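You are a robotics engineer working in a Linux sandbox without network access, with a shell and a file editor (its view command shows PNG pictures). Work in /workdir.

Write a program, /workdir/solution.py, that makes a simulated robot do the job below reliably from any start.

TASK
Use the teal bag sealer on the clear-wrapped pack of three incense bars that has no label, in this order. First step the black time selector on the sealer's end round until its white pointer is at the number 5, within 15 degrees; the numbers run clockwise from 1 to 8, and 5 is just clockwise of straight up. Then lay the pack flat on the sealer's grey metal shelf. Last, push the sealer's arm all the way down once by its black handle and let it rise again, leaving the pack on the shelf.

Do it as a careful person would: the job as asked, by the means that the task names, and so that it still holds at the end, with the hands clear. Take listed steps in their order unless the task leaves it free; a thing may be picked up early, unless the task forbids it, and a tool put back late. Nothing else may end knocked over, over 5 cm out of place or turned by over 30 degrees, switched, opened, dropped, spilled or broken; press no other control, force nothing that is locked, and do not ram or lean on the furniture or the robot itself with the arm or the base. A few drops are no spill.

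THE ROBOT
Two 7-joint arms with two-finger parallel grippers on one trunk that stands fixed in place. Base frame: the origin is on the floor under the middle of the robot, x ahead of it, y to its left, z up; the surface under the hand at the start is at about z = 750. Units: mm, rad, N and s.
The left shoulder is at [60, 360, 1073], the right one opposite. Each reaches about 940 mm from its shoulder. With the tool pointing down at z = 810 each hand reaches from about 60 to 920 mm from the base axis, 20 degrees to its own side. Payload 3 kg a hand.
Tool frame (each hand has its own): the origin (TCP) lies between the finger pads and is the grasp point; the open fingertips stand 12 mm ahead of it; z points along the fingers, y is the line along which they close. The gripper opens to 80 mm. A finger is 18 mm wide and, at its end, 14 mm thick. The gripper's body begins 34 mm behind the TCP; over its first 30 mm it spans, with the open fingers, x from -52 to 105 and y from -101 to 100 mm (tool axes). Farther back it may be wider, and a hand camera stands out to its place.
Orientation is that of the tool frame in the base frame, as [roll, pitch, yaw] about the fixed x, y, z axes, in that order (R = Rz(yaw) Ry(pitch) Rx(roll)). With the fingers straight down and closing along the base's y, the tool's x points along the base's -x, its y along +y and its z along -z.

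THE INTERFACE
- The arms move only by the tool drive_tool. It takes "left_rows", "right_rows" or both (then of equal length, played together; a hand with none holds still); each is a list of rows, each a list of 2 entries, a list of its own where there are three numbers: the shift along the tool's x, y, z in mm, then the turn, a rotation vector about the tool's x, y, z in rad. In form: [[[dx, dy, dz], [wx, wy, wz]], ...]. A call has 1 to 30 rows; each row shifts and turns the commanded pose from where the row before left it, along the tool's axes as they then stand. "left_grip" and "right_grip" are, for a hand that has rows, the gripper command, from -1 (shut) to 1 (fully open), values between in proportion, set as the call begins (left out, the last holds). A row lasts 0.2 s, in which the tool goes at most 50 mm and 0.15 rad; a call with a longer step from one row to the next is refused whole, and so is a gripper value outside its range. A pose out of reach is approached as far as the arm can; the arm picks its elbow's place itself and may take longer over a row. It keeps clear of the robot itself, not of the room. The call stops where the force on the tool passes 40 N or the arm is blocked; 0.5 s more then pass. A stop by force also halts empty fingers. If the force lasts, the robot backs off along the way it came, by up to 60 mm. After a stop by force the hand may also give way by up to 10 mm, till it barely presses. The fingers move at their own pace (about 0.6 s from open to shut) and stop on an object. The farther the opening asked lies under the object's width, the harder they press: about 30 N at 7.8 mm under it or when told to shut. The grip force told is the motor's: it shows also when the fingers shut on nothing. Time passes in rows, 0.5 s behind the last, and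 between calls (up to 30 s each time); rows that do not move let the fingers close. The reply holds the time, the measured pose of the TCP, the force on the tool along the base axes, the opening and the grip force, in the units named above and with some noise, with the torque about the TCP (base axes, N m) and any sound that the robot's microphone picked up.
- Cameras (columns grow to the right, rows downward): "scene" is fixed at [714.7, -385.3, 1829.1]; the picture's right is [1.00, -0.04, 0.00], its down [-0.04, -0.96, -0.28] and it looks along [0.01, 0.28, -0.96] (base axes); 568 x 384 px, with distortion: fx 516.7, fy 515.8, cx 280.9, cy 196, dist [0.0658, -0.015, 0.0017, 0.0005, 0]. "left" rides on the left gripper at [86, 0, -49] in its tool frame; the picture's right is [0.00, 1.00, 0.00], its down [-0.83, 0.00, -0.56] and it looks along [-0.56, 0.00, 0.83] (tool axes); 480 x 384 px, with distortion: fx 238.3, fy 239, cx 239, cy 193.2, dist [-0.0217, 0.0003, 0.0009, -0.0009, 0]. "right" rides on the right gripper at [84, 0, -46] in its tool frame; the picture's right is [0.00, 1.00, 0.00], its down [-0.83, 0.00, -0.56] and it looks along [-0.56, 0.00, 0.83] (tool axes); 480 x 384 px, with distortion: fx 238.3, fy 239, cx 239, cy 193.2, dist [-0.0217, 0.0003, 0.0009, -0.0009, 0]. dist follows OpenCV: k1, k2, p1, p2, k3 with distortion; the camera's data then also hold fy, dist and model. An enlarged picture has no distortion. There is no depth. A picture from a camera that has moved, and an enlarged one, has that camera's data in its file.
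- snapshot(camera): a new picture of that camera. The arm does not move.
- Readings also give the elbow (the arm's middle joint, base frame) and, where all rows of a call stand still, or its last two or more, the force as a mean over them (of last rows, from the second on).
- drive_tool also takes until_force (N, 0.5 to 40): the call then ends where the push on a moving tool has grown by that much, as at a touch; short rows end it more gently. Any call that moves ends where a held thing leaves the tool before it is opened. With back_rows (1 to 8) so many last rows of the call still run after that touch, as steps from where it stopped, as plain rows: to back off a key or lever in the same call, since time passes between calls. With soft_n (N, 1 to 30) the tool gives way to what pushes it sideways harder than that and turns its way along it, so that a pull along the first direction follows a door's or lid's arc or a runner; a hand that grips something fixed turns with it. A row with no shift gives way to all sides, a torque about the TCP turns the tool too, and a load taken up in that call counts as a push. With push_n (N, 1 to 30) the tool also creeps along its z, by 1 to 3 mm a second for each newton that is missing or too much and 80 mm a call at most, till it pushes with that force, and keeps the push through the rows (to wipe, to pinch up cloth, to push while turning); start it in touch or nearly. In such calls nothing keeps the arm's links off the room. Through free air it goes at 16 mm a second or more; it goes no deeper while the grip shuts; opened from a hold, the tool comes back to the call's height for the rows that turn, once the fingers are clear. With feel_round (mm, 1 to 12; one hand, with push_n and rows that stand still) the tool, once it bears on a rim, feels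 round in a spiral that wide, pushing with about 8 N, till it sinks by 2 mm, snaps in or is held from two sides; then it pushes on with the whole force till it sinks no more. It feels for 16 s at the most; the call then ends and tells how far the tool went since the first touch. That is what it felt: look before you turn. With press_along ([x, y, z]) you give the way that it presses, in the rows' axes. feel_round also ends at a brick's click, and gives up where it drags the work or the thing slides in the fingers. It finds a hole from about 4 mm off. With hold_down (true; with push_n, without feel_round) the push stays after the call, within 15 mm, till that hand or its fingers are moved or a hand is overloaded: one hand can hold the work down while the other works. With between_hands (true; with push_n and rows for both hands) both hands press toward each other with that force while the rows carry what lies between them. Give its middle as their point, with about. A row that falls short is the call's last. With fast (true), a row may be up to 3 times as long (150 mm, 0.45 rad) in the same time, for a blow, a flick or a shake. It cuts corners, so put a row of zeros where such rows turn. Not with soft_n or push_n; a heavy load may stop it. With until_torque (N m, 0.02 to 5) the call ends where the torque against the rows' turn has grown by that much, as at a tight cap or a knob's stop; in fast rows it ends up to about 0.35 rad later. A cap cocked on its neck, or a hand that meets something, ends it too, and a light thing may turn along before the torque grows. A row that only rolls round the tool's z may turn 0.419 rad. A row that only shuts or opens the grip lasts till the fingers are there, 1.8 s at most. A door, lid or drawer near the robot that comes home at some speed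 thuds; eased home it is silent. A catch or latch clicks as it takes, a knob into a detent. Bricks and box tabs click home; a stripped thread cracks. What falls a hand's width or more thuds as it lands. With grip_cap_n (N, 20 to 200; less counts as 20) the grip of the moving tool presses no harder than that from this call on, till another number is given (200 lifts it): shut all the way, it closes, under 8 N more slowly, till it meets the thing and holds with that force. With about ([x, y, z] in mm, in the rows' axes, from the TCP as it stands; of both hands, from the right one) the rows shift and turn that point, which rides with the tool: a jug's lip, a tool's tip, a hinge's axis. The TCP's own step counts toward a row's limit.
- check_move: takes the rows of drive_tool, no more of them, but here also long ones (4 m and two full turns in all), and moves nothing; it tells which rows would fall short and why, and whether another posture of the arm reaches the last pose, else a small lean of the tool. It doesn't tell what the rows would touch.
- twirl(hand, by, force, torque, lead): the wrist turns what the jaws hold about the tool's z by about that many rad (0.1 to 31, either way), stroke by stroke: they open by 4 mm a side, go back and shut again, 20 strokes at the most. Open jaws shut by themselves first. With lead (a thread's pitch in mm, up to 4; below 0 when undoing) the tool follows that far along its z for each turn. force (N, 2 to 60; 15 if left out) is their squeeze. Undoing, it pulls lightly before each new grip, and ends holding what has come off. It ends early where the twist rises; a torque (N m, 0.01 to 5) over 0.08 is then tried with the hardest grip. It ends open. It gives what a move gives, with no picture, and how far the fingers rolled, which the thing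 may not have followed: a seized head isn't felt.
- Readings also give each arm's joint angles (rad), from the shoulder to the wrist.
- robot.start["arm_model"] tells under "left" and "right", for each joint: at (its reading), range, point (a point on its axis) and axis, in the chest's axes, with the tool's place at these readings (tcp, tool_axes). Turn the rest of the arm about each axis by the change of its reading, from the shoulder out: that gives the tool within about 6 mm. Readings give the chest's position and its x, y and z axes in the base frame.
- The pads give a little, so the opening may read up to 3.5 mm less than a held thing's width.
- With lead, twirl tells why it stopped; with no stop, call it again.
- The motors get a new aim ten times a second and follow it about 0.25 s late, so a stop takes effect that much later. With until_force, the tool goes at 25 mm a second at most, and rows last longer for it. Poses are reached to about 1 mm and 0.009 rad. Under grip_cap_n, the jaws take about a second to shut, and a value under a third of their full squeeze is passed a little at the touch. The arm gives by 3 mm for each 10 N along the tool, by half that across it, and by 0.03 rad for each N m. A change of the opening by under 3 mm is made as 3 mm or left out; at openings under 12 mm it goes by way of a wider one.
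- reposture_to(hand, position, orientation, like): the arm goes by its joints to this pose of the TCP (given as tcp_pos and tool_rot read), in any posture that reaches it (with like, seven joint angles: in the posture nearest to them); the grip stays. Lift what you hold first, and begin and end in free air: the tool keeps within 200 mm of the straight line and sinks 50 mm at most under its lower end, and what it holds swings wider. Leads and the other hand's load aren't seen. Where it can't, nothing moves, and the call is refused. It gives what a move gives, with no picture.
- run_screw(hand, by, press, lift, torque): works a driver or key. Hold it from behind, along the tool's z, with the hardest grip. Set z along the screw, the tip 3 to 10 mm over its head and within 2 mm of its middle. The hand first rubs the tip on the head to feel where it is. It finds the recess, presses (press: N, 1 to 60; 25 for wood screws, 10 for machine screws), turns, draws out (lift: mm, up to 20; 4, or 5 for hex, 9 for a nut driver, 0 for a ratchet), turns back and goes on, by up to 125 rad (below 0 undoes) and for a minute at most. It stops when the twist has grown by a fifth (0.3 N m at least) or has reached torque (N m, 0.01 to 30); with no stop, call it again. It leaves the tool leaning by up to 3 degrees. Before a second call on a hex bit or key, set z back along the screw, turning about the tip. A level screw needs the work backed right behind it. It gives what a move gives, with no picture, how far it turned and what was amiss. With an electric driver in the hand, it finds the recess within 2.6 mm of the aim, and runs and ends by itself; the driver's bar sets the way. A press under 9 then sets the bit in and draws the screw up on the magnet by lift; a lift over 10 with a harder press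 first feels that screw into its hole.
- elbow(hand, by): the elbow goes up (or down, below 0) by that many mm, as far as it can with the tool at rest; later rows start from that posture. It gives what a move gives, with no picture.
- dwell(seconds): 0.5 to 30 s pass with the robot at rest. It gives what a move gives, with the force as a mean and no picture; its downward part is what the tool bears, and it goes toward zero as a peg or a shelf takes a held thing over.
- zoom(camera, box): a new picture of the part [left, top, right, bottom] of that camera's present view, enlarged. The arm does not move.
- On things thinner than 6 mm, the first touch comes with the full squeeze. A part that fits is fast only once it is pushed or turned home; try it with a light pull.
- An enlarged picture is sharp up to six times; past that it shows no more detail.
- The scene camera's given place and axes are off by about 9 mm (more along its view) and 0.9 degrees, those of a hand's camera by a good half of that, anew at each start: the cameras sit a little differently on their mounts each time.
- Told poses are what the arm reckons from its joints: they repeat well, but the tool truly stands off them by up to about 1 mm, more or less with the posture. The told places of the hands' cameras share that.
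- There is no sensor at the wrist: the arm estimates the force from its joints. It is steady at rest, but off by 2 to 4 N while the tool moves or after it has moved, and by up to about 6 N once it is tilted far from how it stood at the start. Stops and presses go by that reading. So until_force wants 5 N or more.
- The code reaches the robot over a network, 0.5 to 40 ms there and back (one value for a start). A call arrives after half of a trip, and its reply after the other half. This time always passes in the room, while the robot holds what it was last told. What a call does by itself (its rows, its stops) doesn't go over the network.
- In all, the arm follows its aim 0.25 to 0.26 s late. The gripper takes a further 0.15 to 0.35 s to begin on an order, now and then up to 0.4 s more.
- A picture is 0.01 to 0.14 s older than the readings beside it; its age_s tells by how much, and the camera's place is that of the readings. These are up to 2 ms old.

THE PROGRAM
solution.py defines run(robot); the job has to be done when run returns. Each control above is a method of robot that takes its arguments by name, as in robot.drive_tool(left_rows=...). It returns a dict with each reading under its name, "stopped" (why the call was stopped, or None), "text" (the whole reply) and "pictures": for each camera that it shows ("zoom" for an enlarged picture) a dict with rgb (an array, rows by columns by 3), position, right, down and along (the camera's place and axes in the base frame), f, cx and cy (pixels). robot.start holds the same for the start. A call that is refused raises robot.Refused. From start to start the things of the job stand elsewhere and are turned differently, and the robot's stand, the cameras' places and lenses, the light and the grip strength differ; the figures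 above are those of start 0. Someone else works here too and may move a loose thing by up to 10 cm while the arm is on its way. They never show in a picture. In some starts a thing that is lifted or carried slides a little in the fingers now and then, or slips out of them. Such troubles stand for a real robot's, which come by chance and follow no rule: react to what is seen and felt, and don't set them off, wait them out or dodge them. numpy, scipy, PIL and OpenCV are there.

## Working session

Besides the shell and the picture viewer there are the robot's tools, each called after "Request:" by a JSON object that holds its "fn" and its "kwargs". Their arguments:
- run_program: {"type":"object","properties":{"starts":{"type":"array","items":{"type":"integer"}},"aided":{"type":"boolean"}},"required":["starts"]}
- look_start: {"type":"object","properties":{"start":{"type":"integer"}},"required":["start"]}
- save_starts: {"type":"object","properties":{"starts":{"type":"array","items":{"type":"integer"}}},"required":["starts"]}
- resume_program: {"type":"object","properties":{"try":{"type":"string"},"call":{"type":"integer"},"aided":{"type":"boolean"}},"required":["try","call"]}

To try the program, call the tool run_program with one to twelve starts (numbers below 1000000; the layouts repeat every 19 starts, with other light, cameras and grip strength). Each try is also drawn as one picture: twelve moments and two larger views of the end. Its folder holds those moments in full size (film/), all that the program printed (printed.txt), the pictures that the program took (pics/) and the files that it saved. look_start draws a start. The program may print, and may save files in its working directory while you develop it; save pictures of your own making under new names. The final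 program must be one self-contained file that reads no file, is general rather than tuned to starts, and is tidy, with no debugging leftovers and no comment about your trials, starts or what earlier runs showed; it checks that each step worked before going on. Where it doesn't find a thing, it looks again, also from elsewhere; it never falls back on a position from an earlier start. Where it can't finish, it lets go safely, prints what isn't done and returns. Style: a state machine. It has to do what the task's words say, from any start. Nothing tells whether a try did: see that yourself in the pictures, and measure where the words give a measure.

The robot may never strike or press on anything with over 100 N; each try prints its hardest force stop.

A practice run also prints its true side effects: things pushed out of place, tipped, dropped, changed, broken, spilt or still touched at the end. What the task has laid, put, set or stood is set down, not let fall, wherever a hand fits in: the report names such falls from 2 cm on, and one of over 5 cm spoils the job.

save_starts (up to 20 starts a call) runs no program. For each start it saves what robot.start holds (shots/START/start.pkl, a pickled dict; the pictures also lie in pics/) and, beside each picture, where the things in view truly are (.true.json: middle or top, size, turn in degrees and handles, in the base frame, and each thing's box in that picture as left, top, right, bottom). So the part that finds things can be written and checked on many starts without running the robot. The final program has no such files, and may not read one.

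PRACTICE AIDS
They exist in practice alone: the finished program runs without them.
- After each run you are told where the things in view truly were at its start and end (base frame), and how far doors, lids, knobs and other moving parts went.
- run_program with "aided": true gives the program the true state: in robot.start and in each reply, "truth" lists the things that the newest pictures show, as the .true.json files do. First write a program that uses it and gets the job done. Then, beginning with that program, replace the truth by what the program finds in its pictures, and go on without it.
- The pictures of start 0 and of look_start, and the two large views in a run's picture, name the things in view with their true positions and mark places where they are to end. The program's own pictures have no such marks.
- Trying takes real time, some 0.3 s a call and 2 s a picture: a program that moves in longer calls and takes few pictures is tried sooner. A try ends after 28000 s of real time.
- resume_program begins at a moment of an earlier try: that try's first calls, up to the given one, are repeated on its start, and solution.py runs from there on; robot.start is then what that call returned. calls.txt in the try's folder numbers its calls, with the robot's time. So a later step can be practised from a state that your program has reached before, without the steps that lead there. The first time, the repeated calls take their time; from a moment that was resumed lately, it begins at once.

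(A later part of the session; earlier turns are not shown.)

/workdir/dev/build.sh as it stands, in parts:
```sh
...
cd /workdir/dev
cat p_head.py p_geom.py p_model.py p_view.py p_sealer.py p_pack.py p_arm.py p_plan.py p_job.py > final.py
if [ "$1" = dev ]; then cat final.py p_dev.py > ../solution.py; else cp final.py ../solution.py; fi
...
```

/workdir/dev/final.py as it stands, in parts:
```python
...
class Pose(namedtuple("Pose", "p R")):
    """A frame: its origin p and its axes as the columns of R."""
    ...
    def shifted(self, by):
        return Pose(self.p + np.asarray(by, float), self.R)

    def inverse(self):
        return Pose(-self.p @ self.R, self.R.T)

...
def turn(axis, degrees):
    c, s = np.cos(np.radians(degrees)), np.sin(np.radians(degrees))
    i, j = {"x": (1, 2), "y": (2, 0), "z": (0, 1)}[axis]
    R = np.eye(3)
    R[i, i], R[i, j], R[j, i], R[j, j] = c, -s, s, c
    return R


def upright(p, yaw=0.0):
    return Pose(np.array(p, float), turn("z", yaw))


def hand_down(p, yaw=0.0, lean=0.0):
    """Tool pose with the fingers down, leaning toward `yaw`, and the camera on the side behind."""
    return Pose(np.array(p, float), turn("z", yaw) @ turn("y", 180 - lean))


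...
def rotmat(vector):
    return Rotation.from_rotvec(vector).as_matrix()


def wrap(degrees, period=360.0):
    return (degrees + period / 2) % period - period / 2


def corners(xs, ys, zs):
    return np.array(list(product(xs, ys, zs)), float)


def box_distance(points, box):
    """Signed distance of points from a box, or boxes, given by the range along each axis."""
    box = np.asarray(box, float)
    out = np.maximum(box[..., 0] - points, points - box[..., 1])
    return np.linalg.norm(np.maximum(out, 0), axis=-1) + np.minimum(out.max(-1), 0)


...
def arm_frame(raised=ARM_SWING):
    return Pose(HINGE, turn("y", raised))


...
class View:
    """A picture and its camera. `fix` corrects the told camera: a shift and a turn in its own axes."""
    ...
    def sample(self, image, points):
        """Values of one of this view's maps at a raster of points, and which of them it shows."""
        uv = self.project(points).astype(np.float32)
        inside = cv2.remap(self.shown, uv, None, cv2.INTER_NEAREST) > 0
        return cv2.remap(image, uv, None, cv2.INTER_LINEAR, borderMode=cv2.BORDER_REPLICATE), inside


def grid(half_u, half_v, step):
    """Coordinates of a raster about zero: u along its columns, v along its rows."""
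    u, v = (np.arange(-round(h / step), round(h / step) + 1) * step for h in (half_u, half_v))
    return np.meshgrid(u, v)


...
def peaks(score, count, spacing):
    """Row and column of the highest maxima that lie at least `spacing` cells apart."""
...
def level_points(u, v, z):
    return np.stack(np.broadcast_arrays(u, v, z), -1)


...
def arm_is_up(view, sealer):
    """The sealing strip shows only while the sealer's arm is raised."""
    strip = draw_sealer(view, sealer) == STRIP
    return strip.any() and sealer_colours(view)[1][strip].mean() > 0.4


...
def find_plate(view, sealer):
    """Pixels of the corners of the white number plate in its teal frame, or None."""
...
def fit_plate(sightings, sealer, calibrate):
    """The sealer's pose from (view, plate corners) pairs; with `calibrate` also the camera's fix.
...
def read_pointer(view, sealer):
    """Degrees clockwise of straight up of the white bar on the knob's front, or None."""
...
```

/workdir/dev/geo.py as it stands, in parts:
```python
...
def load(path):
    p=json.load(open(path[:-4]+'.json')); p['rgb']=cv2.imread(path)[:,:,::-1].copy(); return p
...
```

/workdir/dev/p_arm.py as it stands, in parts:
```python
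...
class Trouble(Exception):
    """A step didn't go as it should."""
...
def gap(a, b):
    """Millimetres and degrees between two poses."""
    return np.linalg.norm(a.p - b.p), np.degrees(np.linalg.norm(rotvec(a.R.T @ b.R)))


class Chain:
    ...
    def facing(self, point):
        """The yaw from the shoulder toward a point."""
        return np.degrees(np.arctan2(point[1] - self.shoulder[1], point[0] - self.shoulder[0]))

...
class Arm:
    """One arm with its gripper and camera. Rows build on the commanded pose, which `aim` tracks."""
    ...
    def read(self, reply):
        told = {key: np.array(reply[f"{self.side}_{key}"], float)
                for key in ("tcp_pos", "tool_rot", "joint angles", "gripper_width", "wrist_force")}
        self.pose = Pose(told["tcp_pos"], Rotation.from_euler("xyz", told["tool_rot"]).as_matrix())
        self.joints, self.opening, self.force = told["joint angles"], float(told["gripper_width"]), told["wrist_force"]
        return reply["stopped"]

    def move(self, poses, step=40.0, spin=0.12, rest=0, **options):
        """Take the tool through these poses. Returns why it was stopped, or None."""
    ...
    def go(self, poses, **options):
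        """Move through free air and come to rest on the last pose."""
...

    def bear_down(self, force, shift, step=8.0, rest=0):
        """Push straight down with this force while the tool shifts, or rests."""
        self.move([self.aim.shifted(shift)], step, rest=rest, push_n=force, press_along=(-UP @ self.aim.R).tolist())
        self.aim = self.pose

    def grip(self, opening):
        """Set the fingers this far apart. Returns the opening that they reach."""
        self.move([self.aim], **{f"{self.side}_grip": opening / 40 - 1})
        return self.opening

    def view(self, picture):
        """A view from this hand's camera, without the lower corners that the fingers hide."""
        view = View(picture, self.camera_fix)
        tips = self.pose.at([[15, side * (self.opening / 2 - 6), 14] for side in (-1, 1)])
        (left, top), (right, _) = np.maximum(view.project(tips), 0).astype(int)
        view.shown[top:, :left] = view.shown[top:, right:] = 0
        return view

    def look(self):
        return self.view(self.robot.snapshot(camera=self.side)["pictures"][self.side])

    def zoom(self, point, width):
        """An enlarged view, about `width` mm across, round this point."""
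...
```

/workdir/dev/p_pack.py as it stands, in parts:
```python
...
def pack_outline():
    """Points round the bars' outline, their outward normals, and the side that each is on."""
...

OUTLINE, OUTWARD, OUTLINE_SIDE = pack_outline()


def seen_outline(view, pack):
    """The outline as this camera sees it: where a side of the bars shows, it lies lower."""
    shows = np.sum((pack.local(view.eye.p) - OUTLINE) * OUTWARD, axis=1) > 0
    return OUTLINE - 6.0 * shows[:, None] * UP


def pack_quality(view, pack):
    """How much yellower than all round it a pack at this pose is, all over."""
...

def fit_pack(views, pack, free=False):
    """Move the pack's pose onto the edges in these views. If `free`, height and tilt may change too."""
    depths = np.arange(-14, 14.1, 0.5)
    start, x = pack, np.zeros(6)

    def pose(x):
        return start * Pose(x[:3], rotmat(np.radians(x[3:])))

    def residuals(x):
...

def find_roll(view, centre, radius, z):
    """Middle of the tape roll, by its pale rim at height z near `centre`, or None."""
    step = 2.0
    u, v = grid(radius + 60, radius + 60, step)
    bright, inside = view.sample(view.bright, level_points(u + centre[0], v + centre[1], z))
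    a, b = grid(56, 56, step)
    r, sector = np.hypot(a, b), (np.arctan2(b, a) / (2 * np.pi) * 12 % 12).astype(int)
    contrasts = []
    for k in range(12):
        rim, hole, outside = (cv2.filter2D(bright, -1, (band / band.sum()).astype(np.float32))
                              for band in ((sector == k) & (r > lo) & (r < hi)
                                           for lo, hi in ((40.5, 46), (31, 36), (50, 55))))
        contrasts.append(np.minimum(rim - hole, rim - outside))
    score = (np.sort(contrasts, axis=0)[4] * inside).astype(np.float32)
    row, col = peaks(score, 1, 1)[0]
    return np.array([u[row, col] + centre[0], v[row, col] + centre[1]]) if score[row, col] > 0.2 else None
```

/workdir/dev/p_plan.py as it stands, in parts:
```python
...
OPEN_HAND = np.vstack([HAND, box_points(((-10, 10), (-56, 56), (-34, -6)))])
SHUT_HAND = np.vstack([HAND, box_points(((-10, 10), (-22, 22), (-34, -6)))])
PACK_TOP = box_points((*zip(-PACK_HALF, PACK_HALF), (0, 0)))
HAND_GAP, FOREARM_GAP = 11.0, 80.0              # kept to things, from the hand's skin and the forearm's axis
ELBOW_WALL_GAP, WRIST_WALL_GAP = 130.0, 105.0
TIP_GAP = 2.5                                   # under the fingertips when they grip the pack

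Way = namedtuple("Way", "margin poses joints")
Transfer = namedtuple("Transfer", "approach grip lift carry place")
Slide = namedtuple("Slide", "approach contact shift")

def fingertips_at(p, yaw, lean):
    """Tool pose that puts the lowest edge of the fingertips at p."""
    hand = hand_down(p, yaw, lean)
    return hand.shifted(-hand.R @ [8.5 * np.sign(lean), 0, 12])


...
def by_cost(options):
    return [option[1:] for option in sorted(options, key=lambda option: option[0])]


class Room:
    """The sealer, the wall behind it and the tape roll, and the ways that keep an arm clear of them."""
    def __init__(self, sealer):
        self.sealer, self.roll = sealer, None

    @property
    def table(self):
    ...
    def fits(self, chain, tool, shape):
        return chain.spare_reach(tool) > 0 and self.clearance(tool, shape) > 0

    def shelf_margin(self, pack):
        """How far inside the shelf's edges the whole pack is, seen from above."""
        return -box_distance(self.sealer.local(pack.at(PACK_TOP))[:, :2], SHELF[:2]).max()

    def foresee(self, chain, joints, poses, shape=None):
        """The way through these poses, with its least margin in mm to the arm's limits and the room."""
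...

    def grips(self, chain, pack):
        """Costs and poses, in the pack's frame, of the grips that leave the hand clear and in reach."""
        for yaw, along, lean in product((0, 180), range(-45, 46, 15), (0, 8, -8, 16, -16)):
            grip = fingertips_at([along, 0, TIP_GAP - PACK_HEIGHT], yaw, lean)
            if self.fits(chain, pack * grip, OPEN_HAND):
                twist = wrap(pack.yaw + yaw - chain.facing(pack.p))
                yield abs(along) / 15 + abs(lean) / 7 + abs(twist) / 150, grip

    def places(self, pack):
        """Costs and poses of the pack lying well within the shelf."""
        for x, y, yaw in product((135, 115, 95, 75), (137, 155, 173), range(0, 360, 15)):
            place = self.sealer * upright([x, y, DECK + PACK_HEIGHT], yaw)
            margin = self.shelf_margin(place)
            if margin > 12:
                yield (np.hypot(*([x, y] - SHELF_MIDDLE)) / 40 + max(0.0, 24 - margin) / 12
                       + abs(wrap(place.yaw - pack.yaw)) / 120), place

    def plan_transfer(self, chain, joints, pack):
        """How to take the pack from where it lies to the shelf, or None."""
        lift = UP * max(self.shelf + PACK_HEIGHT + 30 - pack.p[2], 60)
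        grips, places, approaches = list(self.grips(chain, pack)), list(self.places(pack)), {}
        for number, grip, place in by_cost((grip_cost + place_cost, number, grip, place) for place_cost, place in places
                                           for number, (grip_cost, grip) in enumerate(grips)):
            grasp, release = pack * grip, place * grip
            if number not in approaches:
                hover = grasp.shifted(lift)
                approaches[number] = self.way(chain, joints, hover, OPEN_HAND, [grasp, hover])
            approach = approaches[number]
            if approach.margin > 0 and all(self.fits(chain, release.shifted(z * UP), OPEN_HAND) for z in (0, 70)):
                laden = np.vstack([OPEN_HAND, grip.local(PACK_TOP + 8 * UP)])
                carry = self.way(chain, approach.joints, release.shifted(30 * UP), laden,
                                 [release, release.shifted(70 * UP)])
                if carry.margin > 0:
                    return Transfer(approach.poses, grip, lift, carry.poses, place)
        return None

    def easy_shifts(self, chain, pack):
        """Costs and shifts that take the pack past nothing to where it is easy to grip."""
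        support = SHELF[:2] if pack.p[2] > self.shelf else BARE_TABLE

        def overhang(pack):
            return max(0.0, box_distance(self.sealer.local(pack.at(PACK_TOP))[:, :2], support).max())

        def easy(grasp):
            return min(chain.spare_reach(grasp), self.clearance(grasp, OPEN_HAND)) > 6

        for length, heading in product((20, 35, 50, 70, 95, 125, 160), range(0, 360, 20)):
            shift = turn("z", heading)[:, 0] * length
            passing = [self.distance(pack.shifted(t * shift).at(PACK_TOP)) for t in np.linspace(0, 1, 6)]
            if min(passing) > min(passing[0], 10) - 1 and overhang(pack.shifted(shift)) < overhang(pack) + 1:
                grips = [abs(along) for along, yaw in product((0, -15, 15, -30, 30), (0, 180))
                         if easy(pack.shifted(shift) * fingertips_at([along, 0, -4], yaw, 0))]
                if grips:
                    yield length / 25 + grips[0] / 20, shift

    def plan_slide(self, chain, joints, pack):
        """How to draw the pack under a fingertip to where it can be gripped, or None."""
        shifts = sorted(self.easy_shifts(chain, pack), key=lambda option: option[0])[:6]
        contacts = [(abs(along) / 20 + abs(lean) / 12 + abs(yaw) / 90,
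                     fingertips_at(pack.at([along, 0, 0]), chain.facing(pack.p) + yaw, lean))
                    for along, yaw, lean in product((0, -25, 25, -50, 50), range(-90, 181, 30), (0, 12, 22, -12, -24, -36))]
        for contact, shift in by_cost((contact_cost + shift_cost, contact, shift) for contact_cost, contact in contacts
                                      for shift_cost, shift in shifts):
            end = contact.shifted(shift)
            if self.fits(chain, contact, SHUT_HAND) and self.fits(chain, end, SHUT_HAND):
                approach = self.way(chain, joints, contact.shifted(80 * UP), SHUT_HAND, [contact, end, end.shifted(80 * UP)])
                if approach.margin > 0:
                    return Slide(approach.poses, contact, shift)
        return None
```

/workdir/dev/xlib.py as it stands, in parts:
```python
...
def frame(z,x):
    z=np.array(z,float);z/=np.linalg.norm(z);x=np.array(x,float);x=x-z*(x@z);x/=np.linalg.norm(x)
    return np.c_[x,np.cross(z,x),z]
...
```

View /workdir/dev/m.png

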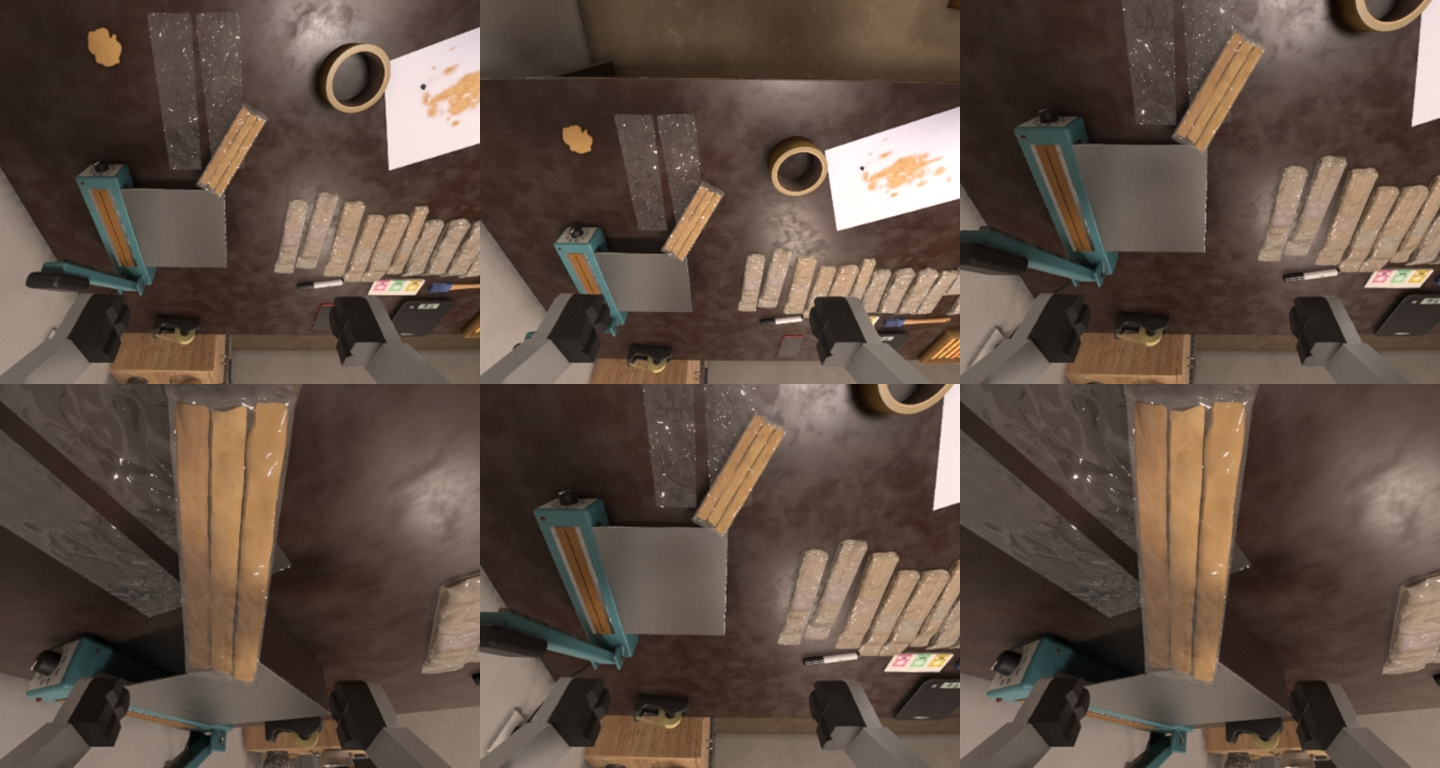

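```bash
cd /workdir/dev; cp -r /workdir/dev /workdir/dev_backup_0915 2>/dev/null; python3 - <<'E'
s=open('p_pack.py').read()
a=s.index('def fit_pack('); b=s.index('def find_roll(')
new='''def pack_edges(view, pack, reach):
    """Where the yellow falls off within `reach` of the outline: the eye, those places, their outline points, normals."""
    depths = np.arange(-14, 14.1, 0.5)
    outline = seen_outline(view, pack)
    rays = outline[:, None] + OUTWARD[:, None] * depths[:, None]
    beside = np.cross(UP, OUTWARD)[:, None]
    samples = [view.sample(view.yellow, pack.at(rays + beside * t)) for t in (-3, -1.5, 0, 1.5, 3)]
    profile = cv2.GaussianBlur(np.mean([values for values, _ in samples], axis=0), (0, 0), 3, sigmaY=0.01)
    fall = -np.gradient(profile, axis=1) * samples[2][1] * (np.abs(depths) <= reach)
    clear = fall.max(1) > max(0.35 * np.median(fall.max(1)), 1e-3)
    places = pack.at(rays[np.arange(len(rays)), fall.argmax(1)])
    return view.eye.p, places[clear], outline[clear], OUTWARD[clear]


def fit_pack(views, guesses, free=False):
    """The pack's pose on the edges in these views, from a guess for each. Unless `free`, height and tilt stay."""
    start, x = guesses[0], np.zeros(6)
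    guesses = [nearest_way_round(guess, start) for guess in guesses]
    leeway = (40, 40, 40, 10, 20, 30) if free else (40, 40, 0.01, 0.01, 0.01, 30)

    def pose(x):
        return start * Pose(x[:3], rotmat(np.radians(x[3:])))

    def residuals(x, edges):
        pack, misses = pose(x), []
        for eye, places, outline, normals in edges:
            eye, places = pack.local(eye), pack.local(places)
            hits = eye + (places - eye) * ((outline[:, 2] - eye[2]) / (places[:, 2] - eye[2]))[:, None]
            misses.append(np.sum((hits - outline) * normals, axis=1))
        return np.r_[np.concatenate(misses), x / leeway]

    for reach in (12, 7, 4):
        edges = [pack_edges(view, guess, reach) for view, guess in zip(views, guesses)]
        x = least_squares(residuals, x, loss="soft_l1", x_scale="jac", args=(edges,)).x
        guesses = [pose(x)] * len(views)
    return pose(x)


def nearest_way_round(pack, like):
    return pack if pack.R[:, 0] @ like.R[:, 0] > 0 else pack * upright([0, 0, 0], 180)


def pack_guesses(view, sealer, centre, radius, z):
    """Poses of the patches near `centre` that are most like the pack lying flat with its top at height z."""
    step = 3.0
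    u, v = grid(radius + 100, radius + 100, step)
    points = level_points(u + centre[0], v + centre[1], z)
    yellow, inside = view.sample(view.yellow, points)
    yellow = np.maximum(np.where(inside, yellow, -1), np.median(view.yellow)).astype(np.float32)
    eye, rays = sealer.local(view.eye.p), (points - view.eye.p) @ sealer.R
    on_strip = box_distance(eye + rays * (DECK - eye[2]) / rays[..., 2:], BODY) < 12
    a, b = grid(93, 93, step)
    yaws, scores = np.arange(0, 180, 6), []
    for yaw in yaws:
        local = upright([0, 0, 0], yaw).local(level_points(a, b, 0.0))
        depth = np.min(BARS_HALF - np.abs(local[..., :2]), axis=-1)
        bars, ring = depth > 1, (depth < -2) & (depth > -14)
        scores.append(cv2.filter2D(yellow, -1, (bars / bars.sum() - ring / ring.sum()).astype(np.float32)))
    score = np.where(inside & ~on_strip & (np.hypot(u, v) <= radius), np.max(scores, axis=0), -1).astype(np.float32)
    return [upright(points[row, col], yaws[np.argmax([s[row, col] for s in scores])])
            for row, col in peaks(score, 7, 14) if score[row, col] > 0.03]


def find_pack(view, sealer, centre, radius):
    """A pose of the pack near `centre` that explains this view, though its height is unsure, or None."""
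    best, found = PACK_SEEN, None
    for level in np.linspace(-AXIS_HEIGHT, DECK, 3):
        for guess in pack_guesses(view, sealer, centre, radius, sealer.p[2] + level + PACK_HEIGHT):
            pack = fit_pack([view], [guess], free=True)
            quality = pack_quality(view, pack)
            if quality > best:
                best, found = quality, pack
    return found


'''
s=s[:a]+new+s[b:]
s=s.replace('OUTLINE, OUTWARD, OUTLINE_SIDE = pack_outline()\n','OUTLINE, OUTWARD, OUTLINE_SIDE = pack_outline()\nPACK_SEEN = 0.05                    # the least quality that counts as the pack\n')
open('p_pack.py','w').write(s)
E
cat > lib.py <<'E'
import pickle, numpy as np
for f in 'p_head p_geom p_model p_view p_sealer p_pack p_arm p_plan'.split(): exec(open(f'/workdir/dev/{f}.py').read())
np.set_printoptions(precision=1, suppress=True, linewidth=220)
def vw(p):
    v=View(p[2],p[5]); v.shown[283:,:150]=0; v.shown[283:,330:]=0; return v
def tr(p):
    k=p[3]['unlabelled incense pack']; return np.array(k['centre']),k['yaw'],k['tilt']
def show(k): return f"{k.at([0,0,-6])} yaw {wrap(k.yaw+90,180):.1f} pitch {np.degrees(np.arcsin(k.R[2,0])):.1f} roll {np.degrees(np.arcsin(k.R[2,1])):.1f}"
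E
cat > t13.py <<'E'
from lib import *
import time
P={p[0]:p for p in pickle.load(open('../runs/009_start2/pics.pkl','rb'))}
print(P[84][3]['unlabelled incense pack'])
G={}
for n in (44,57,84,86,88,90):
    if n not in P: continue
    p=P[n];v=vw(p);S=Pose(*p[4]);t=time.time()
    k=find_pack(v,S,S.at([0,260,0]),440);G[n]=(v,k)
    print(n,k and show(k),k and round(pack_quality(v,k),3),tr(p),round(time.time()-t,1))
for a,b in ((84,86),(84,88),(86,88),(84,90)):
    k=fit_pack([G[a][0],G[b][0]],[G[a][1],G[b][1]],True);print(a,b,show(k),[round(pack_quality(G[n][0],k),3) for n in (84,86,88,90)])
E
python3 t13.py
```

```text
{'name': 'unlabelled incense pack', 'centre': [708.0, -61.0, 788.0], 'size': [49.0, 166.0, 12.0], 'yaw': -119.0, 'tilt': 25, 'foot_top_z': [748.0, 828.0]}
44 [698.4  18.9 763.8] yaw 76.1 pitch 3.0 roll -2.3 0.211 (array([700.,  21., 756.]), -105.0, 0) 1.6
57 [699.5  19.  760.7] yaw 75.7 pitch 3.2 roll -8.0 0.221 (array([700.,  20., 756.]), -105.0, 0) 1.8
84 [704.9 -62.7 804.5] yaw 60.0 pitch -3.5 roll -19.3 0.2 (array([708., -61., 788.]), -119.0, 25) 1.7
86 [710.6 -61.3 785.9] yaw 57.3 pitch -22.6 roll -11.6 0.185 (array([708., -61., 788.]), -119.0, 25) 1.6
88 [707.8 -60.9 793.3] yaw 56.2 pitch -23.1 roll -10.4 0.244 (array([708., -61., 788.]), -119.0, 25) 1.6
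90 [708.9 -59.8 789.8] yaw 56.9 pitch -19.8 roll -13.0 0.117 (array([708., -61., 788.]), -119.0, 25) 1.6
84 86 [709.5 -61.3 787.1] yaw 57.1 pitch -22.0 roll -17.6 [np.float32(0.197), np.float32(0.182), np.float32(0.245), np.float32(0.119)]
84 88 [709.9 -61.5 787.5] yaw 57.2 pitch -17.7 roll -11.7 [np.float32(0.196), np.float32(0.184), np.float32(0.244), np.float32(0.116)]
86 88 [708.9 -61.  788.2] yaw 56.9 pitch -21.2 roll -12.1 [np.float32(0.198), np.float32(0.184), np.float32(0.243), np.float32(0.115)]
84 90 [709.4 -60.8 788.1] yaw 56.9 pitch -20.8 roll -14.2 [np.float32(0.196), np.float32(0.187), np.float32(0.243), np.float32(0.116)]
```

```bash
cd /workdir/dev; python3 - <<'E'
s=open('p_pack.py').read()
s=s.replace('''    """Where the yellow falls off within `reach` of the outline: the eye, those places, their outline points, normals."""''',
'''    """The eye, the places within `reach` of the outline where the yellow ends, their outline points and normals."""''')
a=s.index('def find_roll(')
s=s[:a]+'''def locate_pack(views, guesses, levels):
    """The pack's pose from two views, set flat if it lies on one of these levels; None if they disagree."""
    pack = fit_pack(views, guesses, free=True)
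    pitch, roll = np.degrees(np.arcsin(np.abs(pack.R[2, :2])))
    for level in levels:
        if abs(pack.p[2] - PACK_HEIGHT - level) < 5 and pitch < 4 and roll < 12:
            pack = fit_pack(views, [upright([*pack.p[:2], level + PACK_HEIGHT], pack.yaw)] * len(views))
    return pack if all(pack_quality(view, pack) > PACK_SEEN for view in views) else None


'''+s[a:]
open('p_pack.py','w').write(s)

s=open('p_plan.py').read()
s=s.replace('''PACK_TOP = box_points''','''FINGERTIPS = corners((-8, 8), (-50, -25, 25, 50), [12])
PACK_TOP = box_points''')
s=s.replace('''TIP_GAP = 2.5                                   # under the fingertips when they grip the pack
''','''TIP_GAP = 2.0                                   # under the fingertips when they grip the pack
CARRY_GAP = 22.0                                # between the carried pack and the shelf
HOVER = 85.0                                    # from where the hand looks at the pack down to where it takes it
''')
s=s.replace('''        self.sealer, self.roll = sealer, None
''','''        self.sealer, self.roll = sealer, None
        self.blocked = []                       # grasps on the way to which the fingers met something
''')
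a=s.index('    def grips('); b=s.index('    def places(')
s=s[:a]+'''    def grips(self, chain, pack):
        """Costs and poses, in the pack's frame, of the grips that leave the hand clear and in reach."""
        for yaw, along, lean in product((0, 180), range(-45, 46, 15), (0, 8, -8, 16, -16, 24, -24)):
            grip = fingertips_at([along, 0, TIP_GAP - PACK_HEIGHT], yaw, lean)
            grasp = pack * grip
            tips = grasp.at(FINGERTIPS)
            if (self.fits(chain, grasp, OPEN_HAND) and min(self.distance(tips), tips[:, 2].min() - self.table) > 0
                    and all(gap(grasp, other)[0] > 10 for other in self.blocked)):
                twist = wrap(pack.yaw + yaw - chain.facing(pack.p))
                yield abs(along) / 15 + abs(lean) / 7 + abs(twist) / 150, grip

'''+s[b:]
a=s.index('    def plan_transfer('); b=s.index('    def easy_shifts(')
s=s[:a]+'''    def plan_transfer(self, chain, joints, pack):
        """How to take the pack from where it lies to the shelf, or None."""
        lift = UP * max(self.shelf + CARRY_GAP + PACK_HEIGHT - pack.at(PACK_TOP)[:, 2].min(), CARRY_GAP)
        grips, approaches = list(self.grips(chain, pack)), {}
        for number, grip, place in by_cost((grip_cost + place_cost, number, grip, place)
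                                           for place_cost, place in self.places(pack)
                                           for number, (grip_cost, grip) in enumerate(grips)):
            grasp, release = pack * grip, place * grip
            if number not in approaches:
                approaches[number] = self.way(chain, joints, grasp.shifted(HOVER * pack.R[:, 2]), OPEN_HAND,
                                              [grasp, grasp.shifted(lift)])
            approach = approaches[number]
            if approach.margin > 0 and all(self.fits(chain, release.shifted(z * UP), OPEN_HAND) for z in (0, 70)):
                laden = np.vstack([OPEN_HAND, grip.local(PACK_TOP + 8 * UP)])
                carry = self.way(chain, approach.joints, release.shifted(CARRY_GAP * UP), laden,
                                 [release, release.shifted(70 * UP)])
                if carry.margin > 0:
                    return Transfer(approach.poses, grip, lift, carry.poses, place)
        return None

'''+s[b:]
a=s.index('    def plan_slide(')
s=s[:a]+'''    def plan_slide(self, chain, joints, pack):
        """How to draw the pack under a fingertip to where it can be gripped, or None."""
        shifts = sorted(self.easy_shifts(chain, pack), key=lambda option: option[0])[:6]
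        touches = [(abs(along) / 20 + abs(lean) / 12 + abs(yaw) / 90,
                    fingertips_at(pack.at([along, 0, 0]), chain.facing(pack.p) + yaw, lean))
                   for along in (0, -25, 25, -50, 50) for yaw in range(-90, 181, 30)
                   for lean in (0, 12, 22, -12, -24, -36)]
        for touch, shift in by_cost((touch_cost + shift_cost, touch, shift) for touch_cost, touch in touches
                                    for shift_cost, shift in shifts):
            end = touch.shifted(shift)
            if self.fits(chain, touch, SHUT_HAND) and self.fits(chain, end, SHUT_HAND):
                approach = self.way(chain, joints, touch.shifted(HOVER * UP), SHUT_HAND,
                                    [touch, end, end.shifted(HOVER * UP)])
                if approach.margin > 0:
                    return Slide(approach.poses, pack.inverse() * touch, shift)
        return None


'''
s=s.replace('Slide = namedtuple("Slide", "approach contact shift")','Slide = namedtuple("Slide", "approach touch shift")')
s=s.replace('''Transfer = namedtuple("Transfer", "approach grip lift carry place")''','''Transfer = namedtuple("Transfer", "approach grip lift carry place")     # grip and touch: in the pack's frame''')
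open('p_plan.py','w').write(s)
E
cat > p_job.py <<'E'
# ---------------------------------------------------------------- the job

STEPS = TIMER, PACK, PRESS, RISE = ("set the time selector to 5", "lay the pack on the shelf",
                                    "push the sealer's arm down", "let the sealer's arm rise")

# Places of the hand in the sealer's frame.
OVER_SEALER = hand_down([-70, 0, 300], 0, 5)
OVER_KNOB = hand_down([-60, 0, 150], 0, 15)
OVER_TABLE = [hand_down(p) for p in ([-130, 260, 360], [-270, 300, 330], [-20, 220, 310], [-200, 90, 330])]
KNOB_LEAN, KNOB_ROLL, STROKE = 19.0, -12.0, 30.0    # strokes keep the hand rolled away from the wall
KNOB_OPENING, PACK_OPENING, WIDE_OPEN = 40.0, 72.0, 80.0
LIGHT_TOUCH, TOUCH, FIRM_PUSH = 6.0, 8.0, 17.0      # N


def before_knob(yaw=0.0, roll=0.0):
    return Pose(np.zeros(3), turn("z", yaw) @ turn("x", roll)) * hand_down([-55, 0, 35], 0, KNOB_LEAN)


def on_knob(roll, back=0.0):
    return Pose(np.zeros(3), turn("x", roll)) * hand_down([-KNOB_LENGTH - 1 - back, 0, 2], 0, KNOB_LEAN)


def on_handle(raised, above=0.0):
    return fingertips_at(arm_frame(raised).at(HANDLE_SPOT + above * UP), 0, 15)


class Job:
    """A state machine: each state is a method that returns the next one, or None at the end."""

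    TRIES = 20

    def __init__(self, robot):
        self.robot = robot
        self.arms = [Arm(robot, side) for side in ("left", "right")]
        self.arm = self.room = self.first_sight = self.pack = self.plan = None
        self.sealer_found = self.holding = False
        self.to_turn = 0.0
        self.done = dict.fromkeys(STEPS, False)
        self.visits = Counter()

    def run(self):
        state = self.find_sealer
        while state is not None:
            self.visits[state.__name__] += 1
            if self.visits[state.__name__] > self.TRIES:
                state = self.give_up
            try:
                state = state()
            except (Trouble, self.robot.Refused) as trouble:
                print(f"{state.__name__}: {trouble}")
                state = None if state == self.give_up else self.recover
        missing = [step for step, done in self.done.items() if not done]
        print("Not done: " + "; ".join(missing) if missing else "Done.")

    # -- moving and looking

    def at_sealer(self, poses):
        return [self.room.sealer * pose for pose in poses]

    def travel(self, *places):
        """Go to the first of these places in the sealer's frame that has a clear way, rising first if need be."""
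        arm, room, ways = self.arm, self.room, []
        for goal, rise in product(self.at_sealer(places), (0, 80, 160)):
            up = room.foresee(arm.chain, arm.joints, [arm.aim.shifted(rise * UP)])
            across = room.way(arm.chain, up.joints, goal, OPEN_HAND)
            ways.append(Way(min(up.margin, across.margin), up.poses + across.poses, across.joints))
            if ways[-1].margin > 0:
                break
        arm.go(max(ways, key=lambda way: way.margin).poses)

    def sight_plate(self):
        view = self.arm.zoom(self.room.sealer.p, 110)
        pixels = find_plate(view, self.room.sealer)
        if pixels is None:
            raise Trouble("the number plate isn't where it should be")
        return view, pixels

    def moved_sealer(self, view):
        """The sealer's new pose if this view shows it elsewhere than thought, else None."""
        found = find_sealer([view], self.room.sealer.p[2], self.room.sealer)
        if found is None:
            self.sealer_found = False
            raise Trouble("the sealer isn't in view")
        distance, angle = gap(found, self.room.sealer)
        return found if distance > 10 or angle > 3 else None

    def go_over_sealer(self):
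        """Come to rest over the sealer's end, following it if it has been moved."""
        for _ in range(3):
            self.travel(OVER_SEALER)
            moved = self.moved_sealer(self.arm.look())
            if moved is None:
                return
            self.room.sealer = moved
        raise Trouble("the views of the sealer don't agree")

    def confirm_pack(self):
        """Look whether the pack still lies where it did, and refine its pose."""
        view = self.arm.look()
        seen = fit_pack([view], [self.pack])
        distance, angle = gap(seen, self.pack)
        if pack_quality(view, seen) < PACK_SEEN or distance > 8 or angle > 5:
            raise Trouble("the pack isn't where it was")
        self.pack = seen

    # -- states

    def find_sealer(self):
        visit = self.visits["find_sealer"]
        if visit == 1:
            views = [View(self.robot.start["pictures"]["scene"])] + [arm.first_view for arm in self.arms]
        else:
            for arm in self.arms:
                arm.go([hand_down(arm.aim.p, arm.chain.facing(arm.aim.p) + (0, 45, -45)[visit % 3])])
            views = [View(self.robot.snapshot(camera="scene")["pictures"]["scene"])] + [arm.look() for arm in self.arms]
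        sealer = find_sealer(views, TABLE_Z + AXIS_HEIGHT)
        if sealer is None:
            return self.find_sealer
        self.room, self.sealer_found = Room(sealer), True
        self.arm = min(self.arms, key=lambda arm: np.linalg.norm(arm.chain.shoulder - sealer.p))
        return self.make_room

    def make_room(self):
        """Draw the idle hand back, as far from the work as the wall allows."""
        idle = next(arm for arm in self.arms if arm is not self.arm)
        outward = np.sign(idle.chain.shoulder[1])
        for yaw in outward * np.arange(10, -51, -15):
            rest = hand_down(idle.chain.shoulder + turn("z", yaw) @ [390, 0, 130], yaw)
            way = self.room.way(idle.chain, idle.joints, rest, OPEN_HAND)
            if way.margin > 0:
                idle.go(way.poses)
                break
        return self.measure_sealer

    def measure_sealer(self):
        """Close in on the number plate; views of it from several sides also correct the camera's place."""
        arm, room = self.arm, self.room
        arm.camera_fix = None
        self.go_over_sealer()
        arm.go(self.at_sealer([OVER_KNOB]))
        sightings = [self.sight_plate()]
        room.sealer, _, _ = fit_plate(sightings, room.sealer, calibrate=False)
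        for yaw, roll in ((25, 0), (-25, 0), (0, KNOB_ROLL - STROKE / 2)):
            arm.go(self.at_sealer([before_knob(), before_knob(yaw, roll)]), spin=0.1)
            sightings.append(self.sight_plate())
            room.sealer, fix, misfit = fit_plate(sightings, room.sealer, calibrate=len(sightings) > 2)
        if misfit > 1.2:
            raise Trouble("the views of the number plate don't agree")
        arm.camera_fix = fix
        return self.read_timer

    def read_timer(self):
        arm, room = self.arm, self.room
        arm.go(self.at_sealer([before_knob()]), spin=0.1)
        if arm.opening < WIDE_OPEN - 5:
            arm.grip(WIDE_OPEN)
        view, pixels = self.sight_plate()
        sealer, _, misfit = fit_plate([(view, pixels)], room.sealer, calibrate=False)
        if misfit > 1.2:
            raise Trouble("the number plate doesn't fit its picture")
        if gap(sealer, room.sealer)[0] > 1.5:
            room.sealer = sealer
        pointer = read_pointer(view, sealer)
        if pointer is None:
            raise Trouble("the pointer can't be made out")
        self.to_turn = NUMBER_FIVE - pointer
        self.done[TIMER] = abs(self.to_turn) < 4
        if not self.done[TIMER]:
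            return self.turn_timer
        arm.go(self.at_sealer([OVER_KNOB, OVER_SEALER]))
        return self.survey

    def turn_timer(self):
        arm = self.arm
        strokes = int(np.ceil(abs(self.to_turn) / STROKE))
        rolls = KNOB_ROLL + np.linspace(-0.5, 0.5, 11) * self.to_turn / strokes
        arm.grip(KNOB_OPENING)
        arm.go(self.at_sealer([before_knob(0, rolls[0]), on_knob(rolls[0], 25)]), step=20, spin=0.1)
        for stroke in range(strokes):
            arm.go(self.at_sealer([on_knob(rolls[0])]), step=5, until_force=TOUCH)
            if abs(arm.grip(0) - KNOB_WIDTH) > 4:
                raise Trouble("the fingers missed the knob")
            stopped = arm.move(self.at_sealer(map(on_knob, rolls[1:])), rest=1)
            arm.grip(KNOB_OPENING)
            if stopped:
                raise Trouble(f"the knob didn't turn: {stopped}")
            if stroke < strokes - 1:
                arm.go(self.at_sealer(on_knob(roll, 4) for roll in rolls[::-2]))
        arm.go(self.at_sealer([on_knob(rolls[-1], 25)]), step=10)
        return self.read_timer

    def survey(self):
        """Look over the table and the shelf for the pack and the tape roll."""
        arm, room = self.arm, self.room
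        self.done[PACK] = False
        for place in OVER_TABLE:
            self.travel(place)
            view = arm.look()
            if place is OVER_TABLE[0] and self.moved_sealer(view):
                self.go_over_sealer()
                self.travel(place)
                view = arm.look()
            centre = room.sealer.at([0, 260, 0])
            roll = find_roll(view, centre, 400, room.table + ROLL_HEIGHT)
            room.roll = room.roll if roll is None else roll
            self.first_sight, self.pack = view, find_pack(view, room.sealer, centre, 440)
            if self.pack is not None:
                return self.measure_pack
        raise Trouble("the pack is nowhere to be seen")

    def measure_pack(self):
        """Look at the pack from another side, which tells its height and tilt, and choose what comes next."""
        room, first, rough = self.room, self.first_sight, self.pack
        x, y, _ = room.sealer.local(rough.p)

        def likeness(place):
            rays = np.array([(room.sealer * place).at([86, 0, -49]), first.eye.p]) - rough.p
            return rays[0] @ rays[1] / np.prod(np.linalg.norm(rays, axis=1))

        places = [hand_down([x + dx, y + dy, 260]) for dx in (-130, -60, 5) for dy in (-110, 0, 110)]
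        self.travel(*sorted(places, key=likeness))
        view = self.arm.look()
        second = find_pack(view, room.sealer, rough.p, 120)
        self.pack = second and locate_pack([view, first], [second, rough], (room.table, room.shelf))
        if self.pack is None:
            raise Trouble("the views of the pack don't agree")
        lies_flat = np.ptp(self.pack.at(PACK_TOP)[:, 2]) < 1
        self.done[PACK] = lies_flat and self.pack.p[2] > room.shelf and room.shelf_margin(self.pack) > 0
        if not self.done[PACK]:
            return self.approach_pack
        if not self.done[PRESS]:
            return self.press
        return self.withdraw if self.done[RISE] else self.watch_arm

    def approach_pack(self):
        arm, room = self.arm, self.room
        self.plan = (room.plan_transfer(arm.chain, arm.joints, self.pack)
                     or room.plan_slide(arm.chain, arm.joints, self.pack))
        if self.plan is None:
            room.blocked.clear()
            raise Trouble("the hand can't get at the pack")
        arm.go(self.plan.approach)
        self.confirm_pack()
        return self.pick if isinstance(self.plan, Transfer) else self.slide

    def slide(self):
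        arm, touch = self.arm, self.pack * self.plan.touch
        arm.grip(0)
        arm.go([touch.shifted(15 * UP)], step=20)
        touched = arm.move([touch.shifted(-8 * UP)], step=2, until_force=LIGHT_TOUCH)
        if not touched or arm.pose.p[2] > touch.p[2] + 6:
            raise Trouble("the fingertips missed the top of the pack")
        arm.drag(self.plan.shift, TOUCH)
        arm.go([arm.aim.shifted(HOVER * UP)], step=20)
        arm.grip(WIDE_OPEN)
        return self.survey

    def pick(self):
        arm, normal = self.arm, self.pack.R[:, 2]
        arm.grip(PACK_OPENING)
        arm.go([(self.pack * self.plan.grip).shifted(32 * normal)], step=15)
        self.confirm_pack()
        grasp = self.pack * self.plan.grip
        if (arm.move([grasp.shifted(12 * normal)], step=5, until_force=TOUCH)
                or arm.move([grasp], step=2, rest=1, until_force=TOUCH)):
            if (arm.pose.p - grasp.p) @ normal > 3:
                self.room.blocked.append(grasp)
                raise Trouble("something is under the hand")
            arm.move([arm.pose.shifted(1.5 * normal)])
        if abs(arm.grip(0) - 2 * PACK_HALF[1]) > 8:
            raise Trouble("the fingers missed the pack")
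        self.holding = True
        return self.carry

    def carry(self):
        arm, (_, grip, lift, carry, _) = self.arm, self.plan
        arm.go([(self.pack * grip).shifted(lift)], step=15)
        arm.go(carry, step=25, spin=0.1)
        if arm.opening < PACK_HALF[1]:
            raise Trouble("the pack has slipped out")
        return self.lay_down

    def lay_down(self):
        arm, release = self.arm, self.plan.place * self.plan.grip
        arm.move([release.shifted(10 * UP)], step=4, until_force=TOUCH)
        arm.move([release.shifted(-3 * UP)], step=1.2, until_force=LIGHT_TOUCH)
        arm.grip(PACK_OPENING)
        self.holding = False
        arm.go([release.shifted(70 * UP)], step=15)
        arm.grip(WIDE_OPEN)
        return self.survey

    def press(self):
        """Follow the handle's arc with shut fingers, and push on until the sealer's arm stands firm."""
        arm = self.arm
        self.go_over_sealer()
        arm.grip(0)
        ready, bottom = self.at_sealer([on_handle(ARM_SWING, 30), on_handle(0)])
        arc = self.at_sealer(map(on_handle, np.linspace(ARM_SWING, 4, 14)))
        arm.go([ready], step=25)
        if not arm.move(arc, step=9):
            arm.move([bottom.shifted(-24 * UP)], step=1.5, until_force=FIRM_PUSH)
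        self.done[PRESS] = -8 < arm.pose.p[2] - bottom.p[2] < 12
        arm.go([pose for pose in arc[::-1] if pose.p[2] > arm.pose.p[2]] + [ready], step=9)
        arm.go(self.at_sealer([OVER_SEALER]))
        arm.grip(WIDE_OPEN)
        return self.watch_arm if self.done[PRESS] else self.survey

    def watch_arm(self):
        self.travel(OVER_SEALER)
        self.done[RISE] = arm_is_up(self.arm.look(), self.room.sealer)
        return self.survey

    def withdraw(self):
        self.travel(OVER_TABLE[0])

    def recover(self):
        self.let_go()
        if not self.sealer_found:
            return self.find_sealer
        return self.survey if self.done[TIMER] else self.measure_sealer

    def give_up(self):
        self.let_go()

    def let_go(self):
        """Set down what is held, open the fingers and draw the hand back."""
        arm = self.arm
        if arm is None:
            return
        arm.aim = arm.pose
        if self.holding and arm.opening > 2 * PACK_HALF[1] - 4:
            arm.move([arm.aim.shifted((self.room.table - arm.aim.p[2]) * UP)], step=3, until_force=TOUCH)
        self.holding = False
        if 5 < arm.opening < PACK_OPENING - 3:
            arm.grip(min(arm.opening + 20, PACK_OPENING))
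        if arm.pose.p[2] < self.room.sealer.p[2] + 250:
            arm.move([arm.aim.shifted(-60 * arm.aim.R[:, 2])], step=15, until_force=2 * TOUCH)
        arm.grip(WIDE_OPEN)


def run(robot):
    Job(robot).run()
E
python3 - <<'E'
s=open('/workdir/dev/p_arm.py').read()
a=s.index('    def bear_down('); b=s.index('    def grip(')
s=s[:a]+'''    def drag(self, shift, force):
        """Shift the tool while it pushes straight down with this force."""
        self.move([self.aim.shifted(shift)], step=8, push_n=force, press_along=(-UP @ self.aim.R).tolist())
        self.aim = self.pose

'''+s[b:]
open('/workdir/dev/p_arm.py','w').write(s)
E
grep -n "press" -A12 ../runs/009_start1/log.txt | cut -c1-170 | sed -n 1,30p
```

```text
89:== press
90-  58 t=100.7 r n=10 {} p=[631.3, -311.0, 1084.2] F=[-1.0, 0.5, 0.9] w=79.9 q=[-0.01, 0.03, 0.1, 2.02, -0.01, 1.02, 0.1] el=[ 150. -353. 1387.]  
91-  59 snapshot right
92-  60 t=102.5 r n=1 {'right_grip': -1.0} p=[631.0, -311.2, 1084.3] F=[-1.0, 0.4, 1.0] w=0.0 q=[-0.01, 0.02, 0.1, 2.03, -0.01, 1.01, 0.09] el=[ 149. -353. 1387.]  
93-  61 t=105.0 r n=10 {} p=[814.1, -311.5, 1020.2] F=[-0.7, -0.7, 0.1] w=0.0 q=[0.01, 0.56, 0.08, 1.48, -0.07, 0.85, 0.11] el=[ 298. -352. 1297.]  
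94-  62 t=111.5 r n=30 {} p=[752.5, -311.0, 889.4] F=[-1.0, -1.9, 7.7] w=0.0 q=[0.02, 0.56, 0.06, 1.84, -0.1, 0.48, 0.14] el=[ 298. -351. 1296.]  
95:  63 t=113.2 r n=13 {'push_n': 24.0, 'press_along': [0.258819045102521, 0.0, 0.9659258262890682]} p=[751.3, -311.0, 875.5] F=[-0.4, -1.0, 3.3] w=3.2 q=[0.02, 0.58, 0.0
96-  64 t=119.7 r n=30 {} p=[805.3, -310.4, 1003.4] F=[-1.2, -0.9, 1.5] w=0.0 q=[0.01, 0.55, 0.07, 1.54, -0.07, 0.79, 0.11] el=[ 295. -351. 1300.]  
97-  65 t=121.0 r n=4 {} p=[813.3, -310.5, 1015.6] F=[-1.1, -0.3, 0.5] w=0.0 q=[0.01, 0.56, 0.07, 1.49, -0.07, 0.84, 0.11] el=[ 298. -351. 1296.]  
98-  66 t=122.1 r n=3 {} p=[813.3, -310.6, 1021.9] F=[-1.1, -0.5, 0.9] w=0.0 q=[0.01, 0.56, 0.07, 1.48, -0.07, 0.85, 0.11] el=[ 297. -351. 1298.]  
99-  67 t=124.0 r n=7 {} p=[630.2, -310.4, 1084.3] F=[-0.7, -0.4, 0.9] w=0.0 q=[0.0, 0.02, 0.09, 2.03, -0.01, 1.0, 0.09] el=[ 148. -353. 1387.]  
100-  68 t=125.6 r n=1 {'right_grip': 1.0} p=[630.2, -310.2, 1084.6] F=[-0.6, -0.4, 1.1] w=79.9 q=[0.0, 0.02, 0.09, 2.03, -0.01, 1.01, 0.09] el=[ 148. -353. 1387.]  
101-   sealer err [1.1 0.4 1. ] -0.1 dial 155.3 roll [536.3 129.4] true [537.0, 129.0, 774.0]
102-   pack [ 834.9 -174.3  825. ] 165.6 local [134.7 136.4  41. ] true [838.0, -173.0, 818.0] 75.0 tilt 0
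103-== survey
104-  69 t=128.1 r n=10 {} p=[570.2, -51.1, 1145.0] F=[0.0, -0.8, 0.4] w=79.9 q=[0.25, 0.11, 0.31, 1.74, -0.03, 1.29, 0.57] el=[ 164. -308. 1378.]  
105-  70 snapshot right
106-   sealer err [1.1 0.4 1. ] -0.1 dial 155.3 roll [538.3 129.4] true [537.0, 129.0, 774.0]
107-   pack [ 833.8 -173.9  825. ] 165.6 local [133.6 136.8  41. ] true [838.0, -173.0, 818.0] 75.0 tilt 0
108:== press
109-  71 t=131.9 r n=10 {} p=[630.2, -311.0, 1084.5] F=[-0.7, 0.3, 1.0] w=79.9 q=[0.0, 0.02, 0.08, 2.03, -0.01, 1.01, 0.09] el=[ 149. -353. 1387.]  
110-  72 snapshot right
111-  73 t=133.8 r n=1 {'right_grip': -1.0} p=[630.2, -310.6, 1084.7] F=[-0.5, 0.1, 0.4] w=0.0 q=[0.01, 0.02, 0.08, 2.03, -0.01, 1.01, 0.09] el=[ 148. -353. 1387.]  
112-  74 t=136.3 r n=10 {} p=[813.4, -310.7, 1021.4] F=[-0.9, -0.7, 0.8] w=0.0 q=[0.02, 0.56, 0.06, 1.48, -0.07, 0.84, 0.1] el=[ 297. -350. 1298.]  
113-  75 t=142.8 r n=30 {} p=[752.4, -311.0, 891.2] F=[-2.8, -2.0, 7.5] w=0.0 q=[0.03, 0.56, 0.04, 1.85, -0.09, 0.47, 0.14] el=[ 297. -349. 1298.]  
114:  76 t=145.9 r n=13 {'push_n': 24.0, 'press_along': [0.258819045102521, 0.0, 0.9659258262890682]} p=[751.2, -310.8, 871.4] F=[-11.8, -1.8, 24.7] w=0.0 q=[0.03, 0.59, 
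115-  77 t=152.4 r n=30 {} p=[807.3, -311.0, 994.3] F=[-2.5, -1.1, 1.3] w=0.0 q=[0.02, 0.56, 0.05, 1.54, -0.07, 0.78, 0.11] el=[ 298. -350. 1296.]  
116-  78 t=153.7 r n=4 {} p=[814.7, -311.1, 1007.5] F=[-1.4, -0.2, -0.1] w=0.0 q=[0.02, 0.57, 0.05, 1.49, -0.06, 0.82, 0.1] el=[ 300. -350. 1294.]  
117-  79 t=155.1 r n=4 {} p=[813.7, -310.0, 1020.6] F=[-1.6, -0.9, 0.9] w=0.0 q=[0.02, 0.56, 0.06, 1.48, -0.06, 0.85, 0.1] el=[ 298. -350. 1297.]  
118-  80 t=157.0 r n=7 {} p=[630.1, -310.2, 1084.6] F=[-0.9, -0.5, 1.6] w=0.0 q=[0.01, 0.02, 0.07, 2.03, -0.0, 1.01, 0.09] el=[ 148. -353. 1387.]  
```

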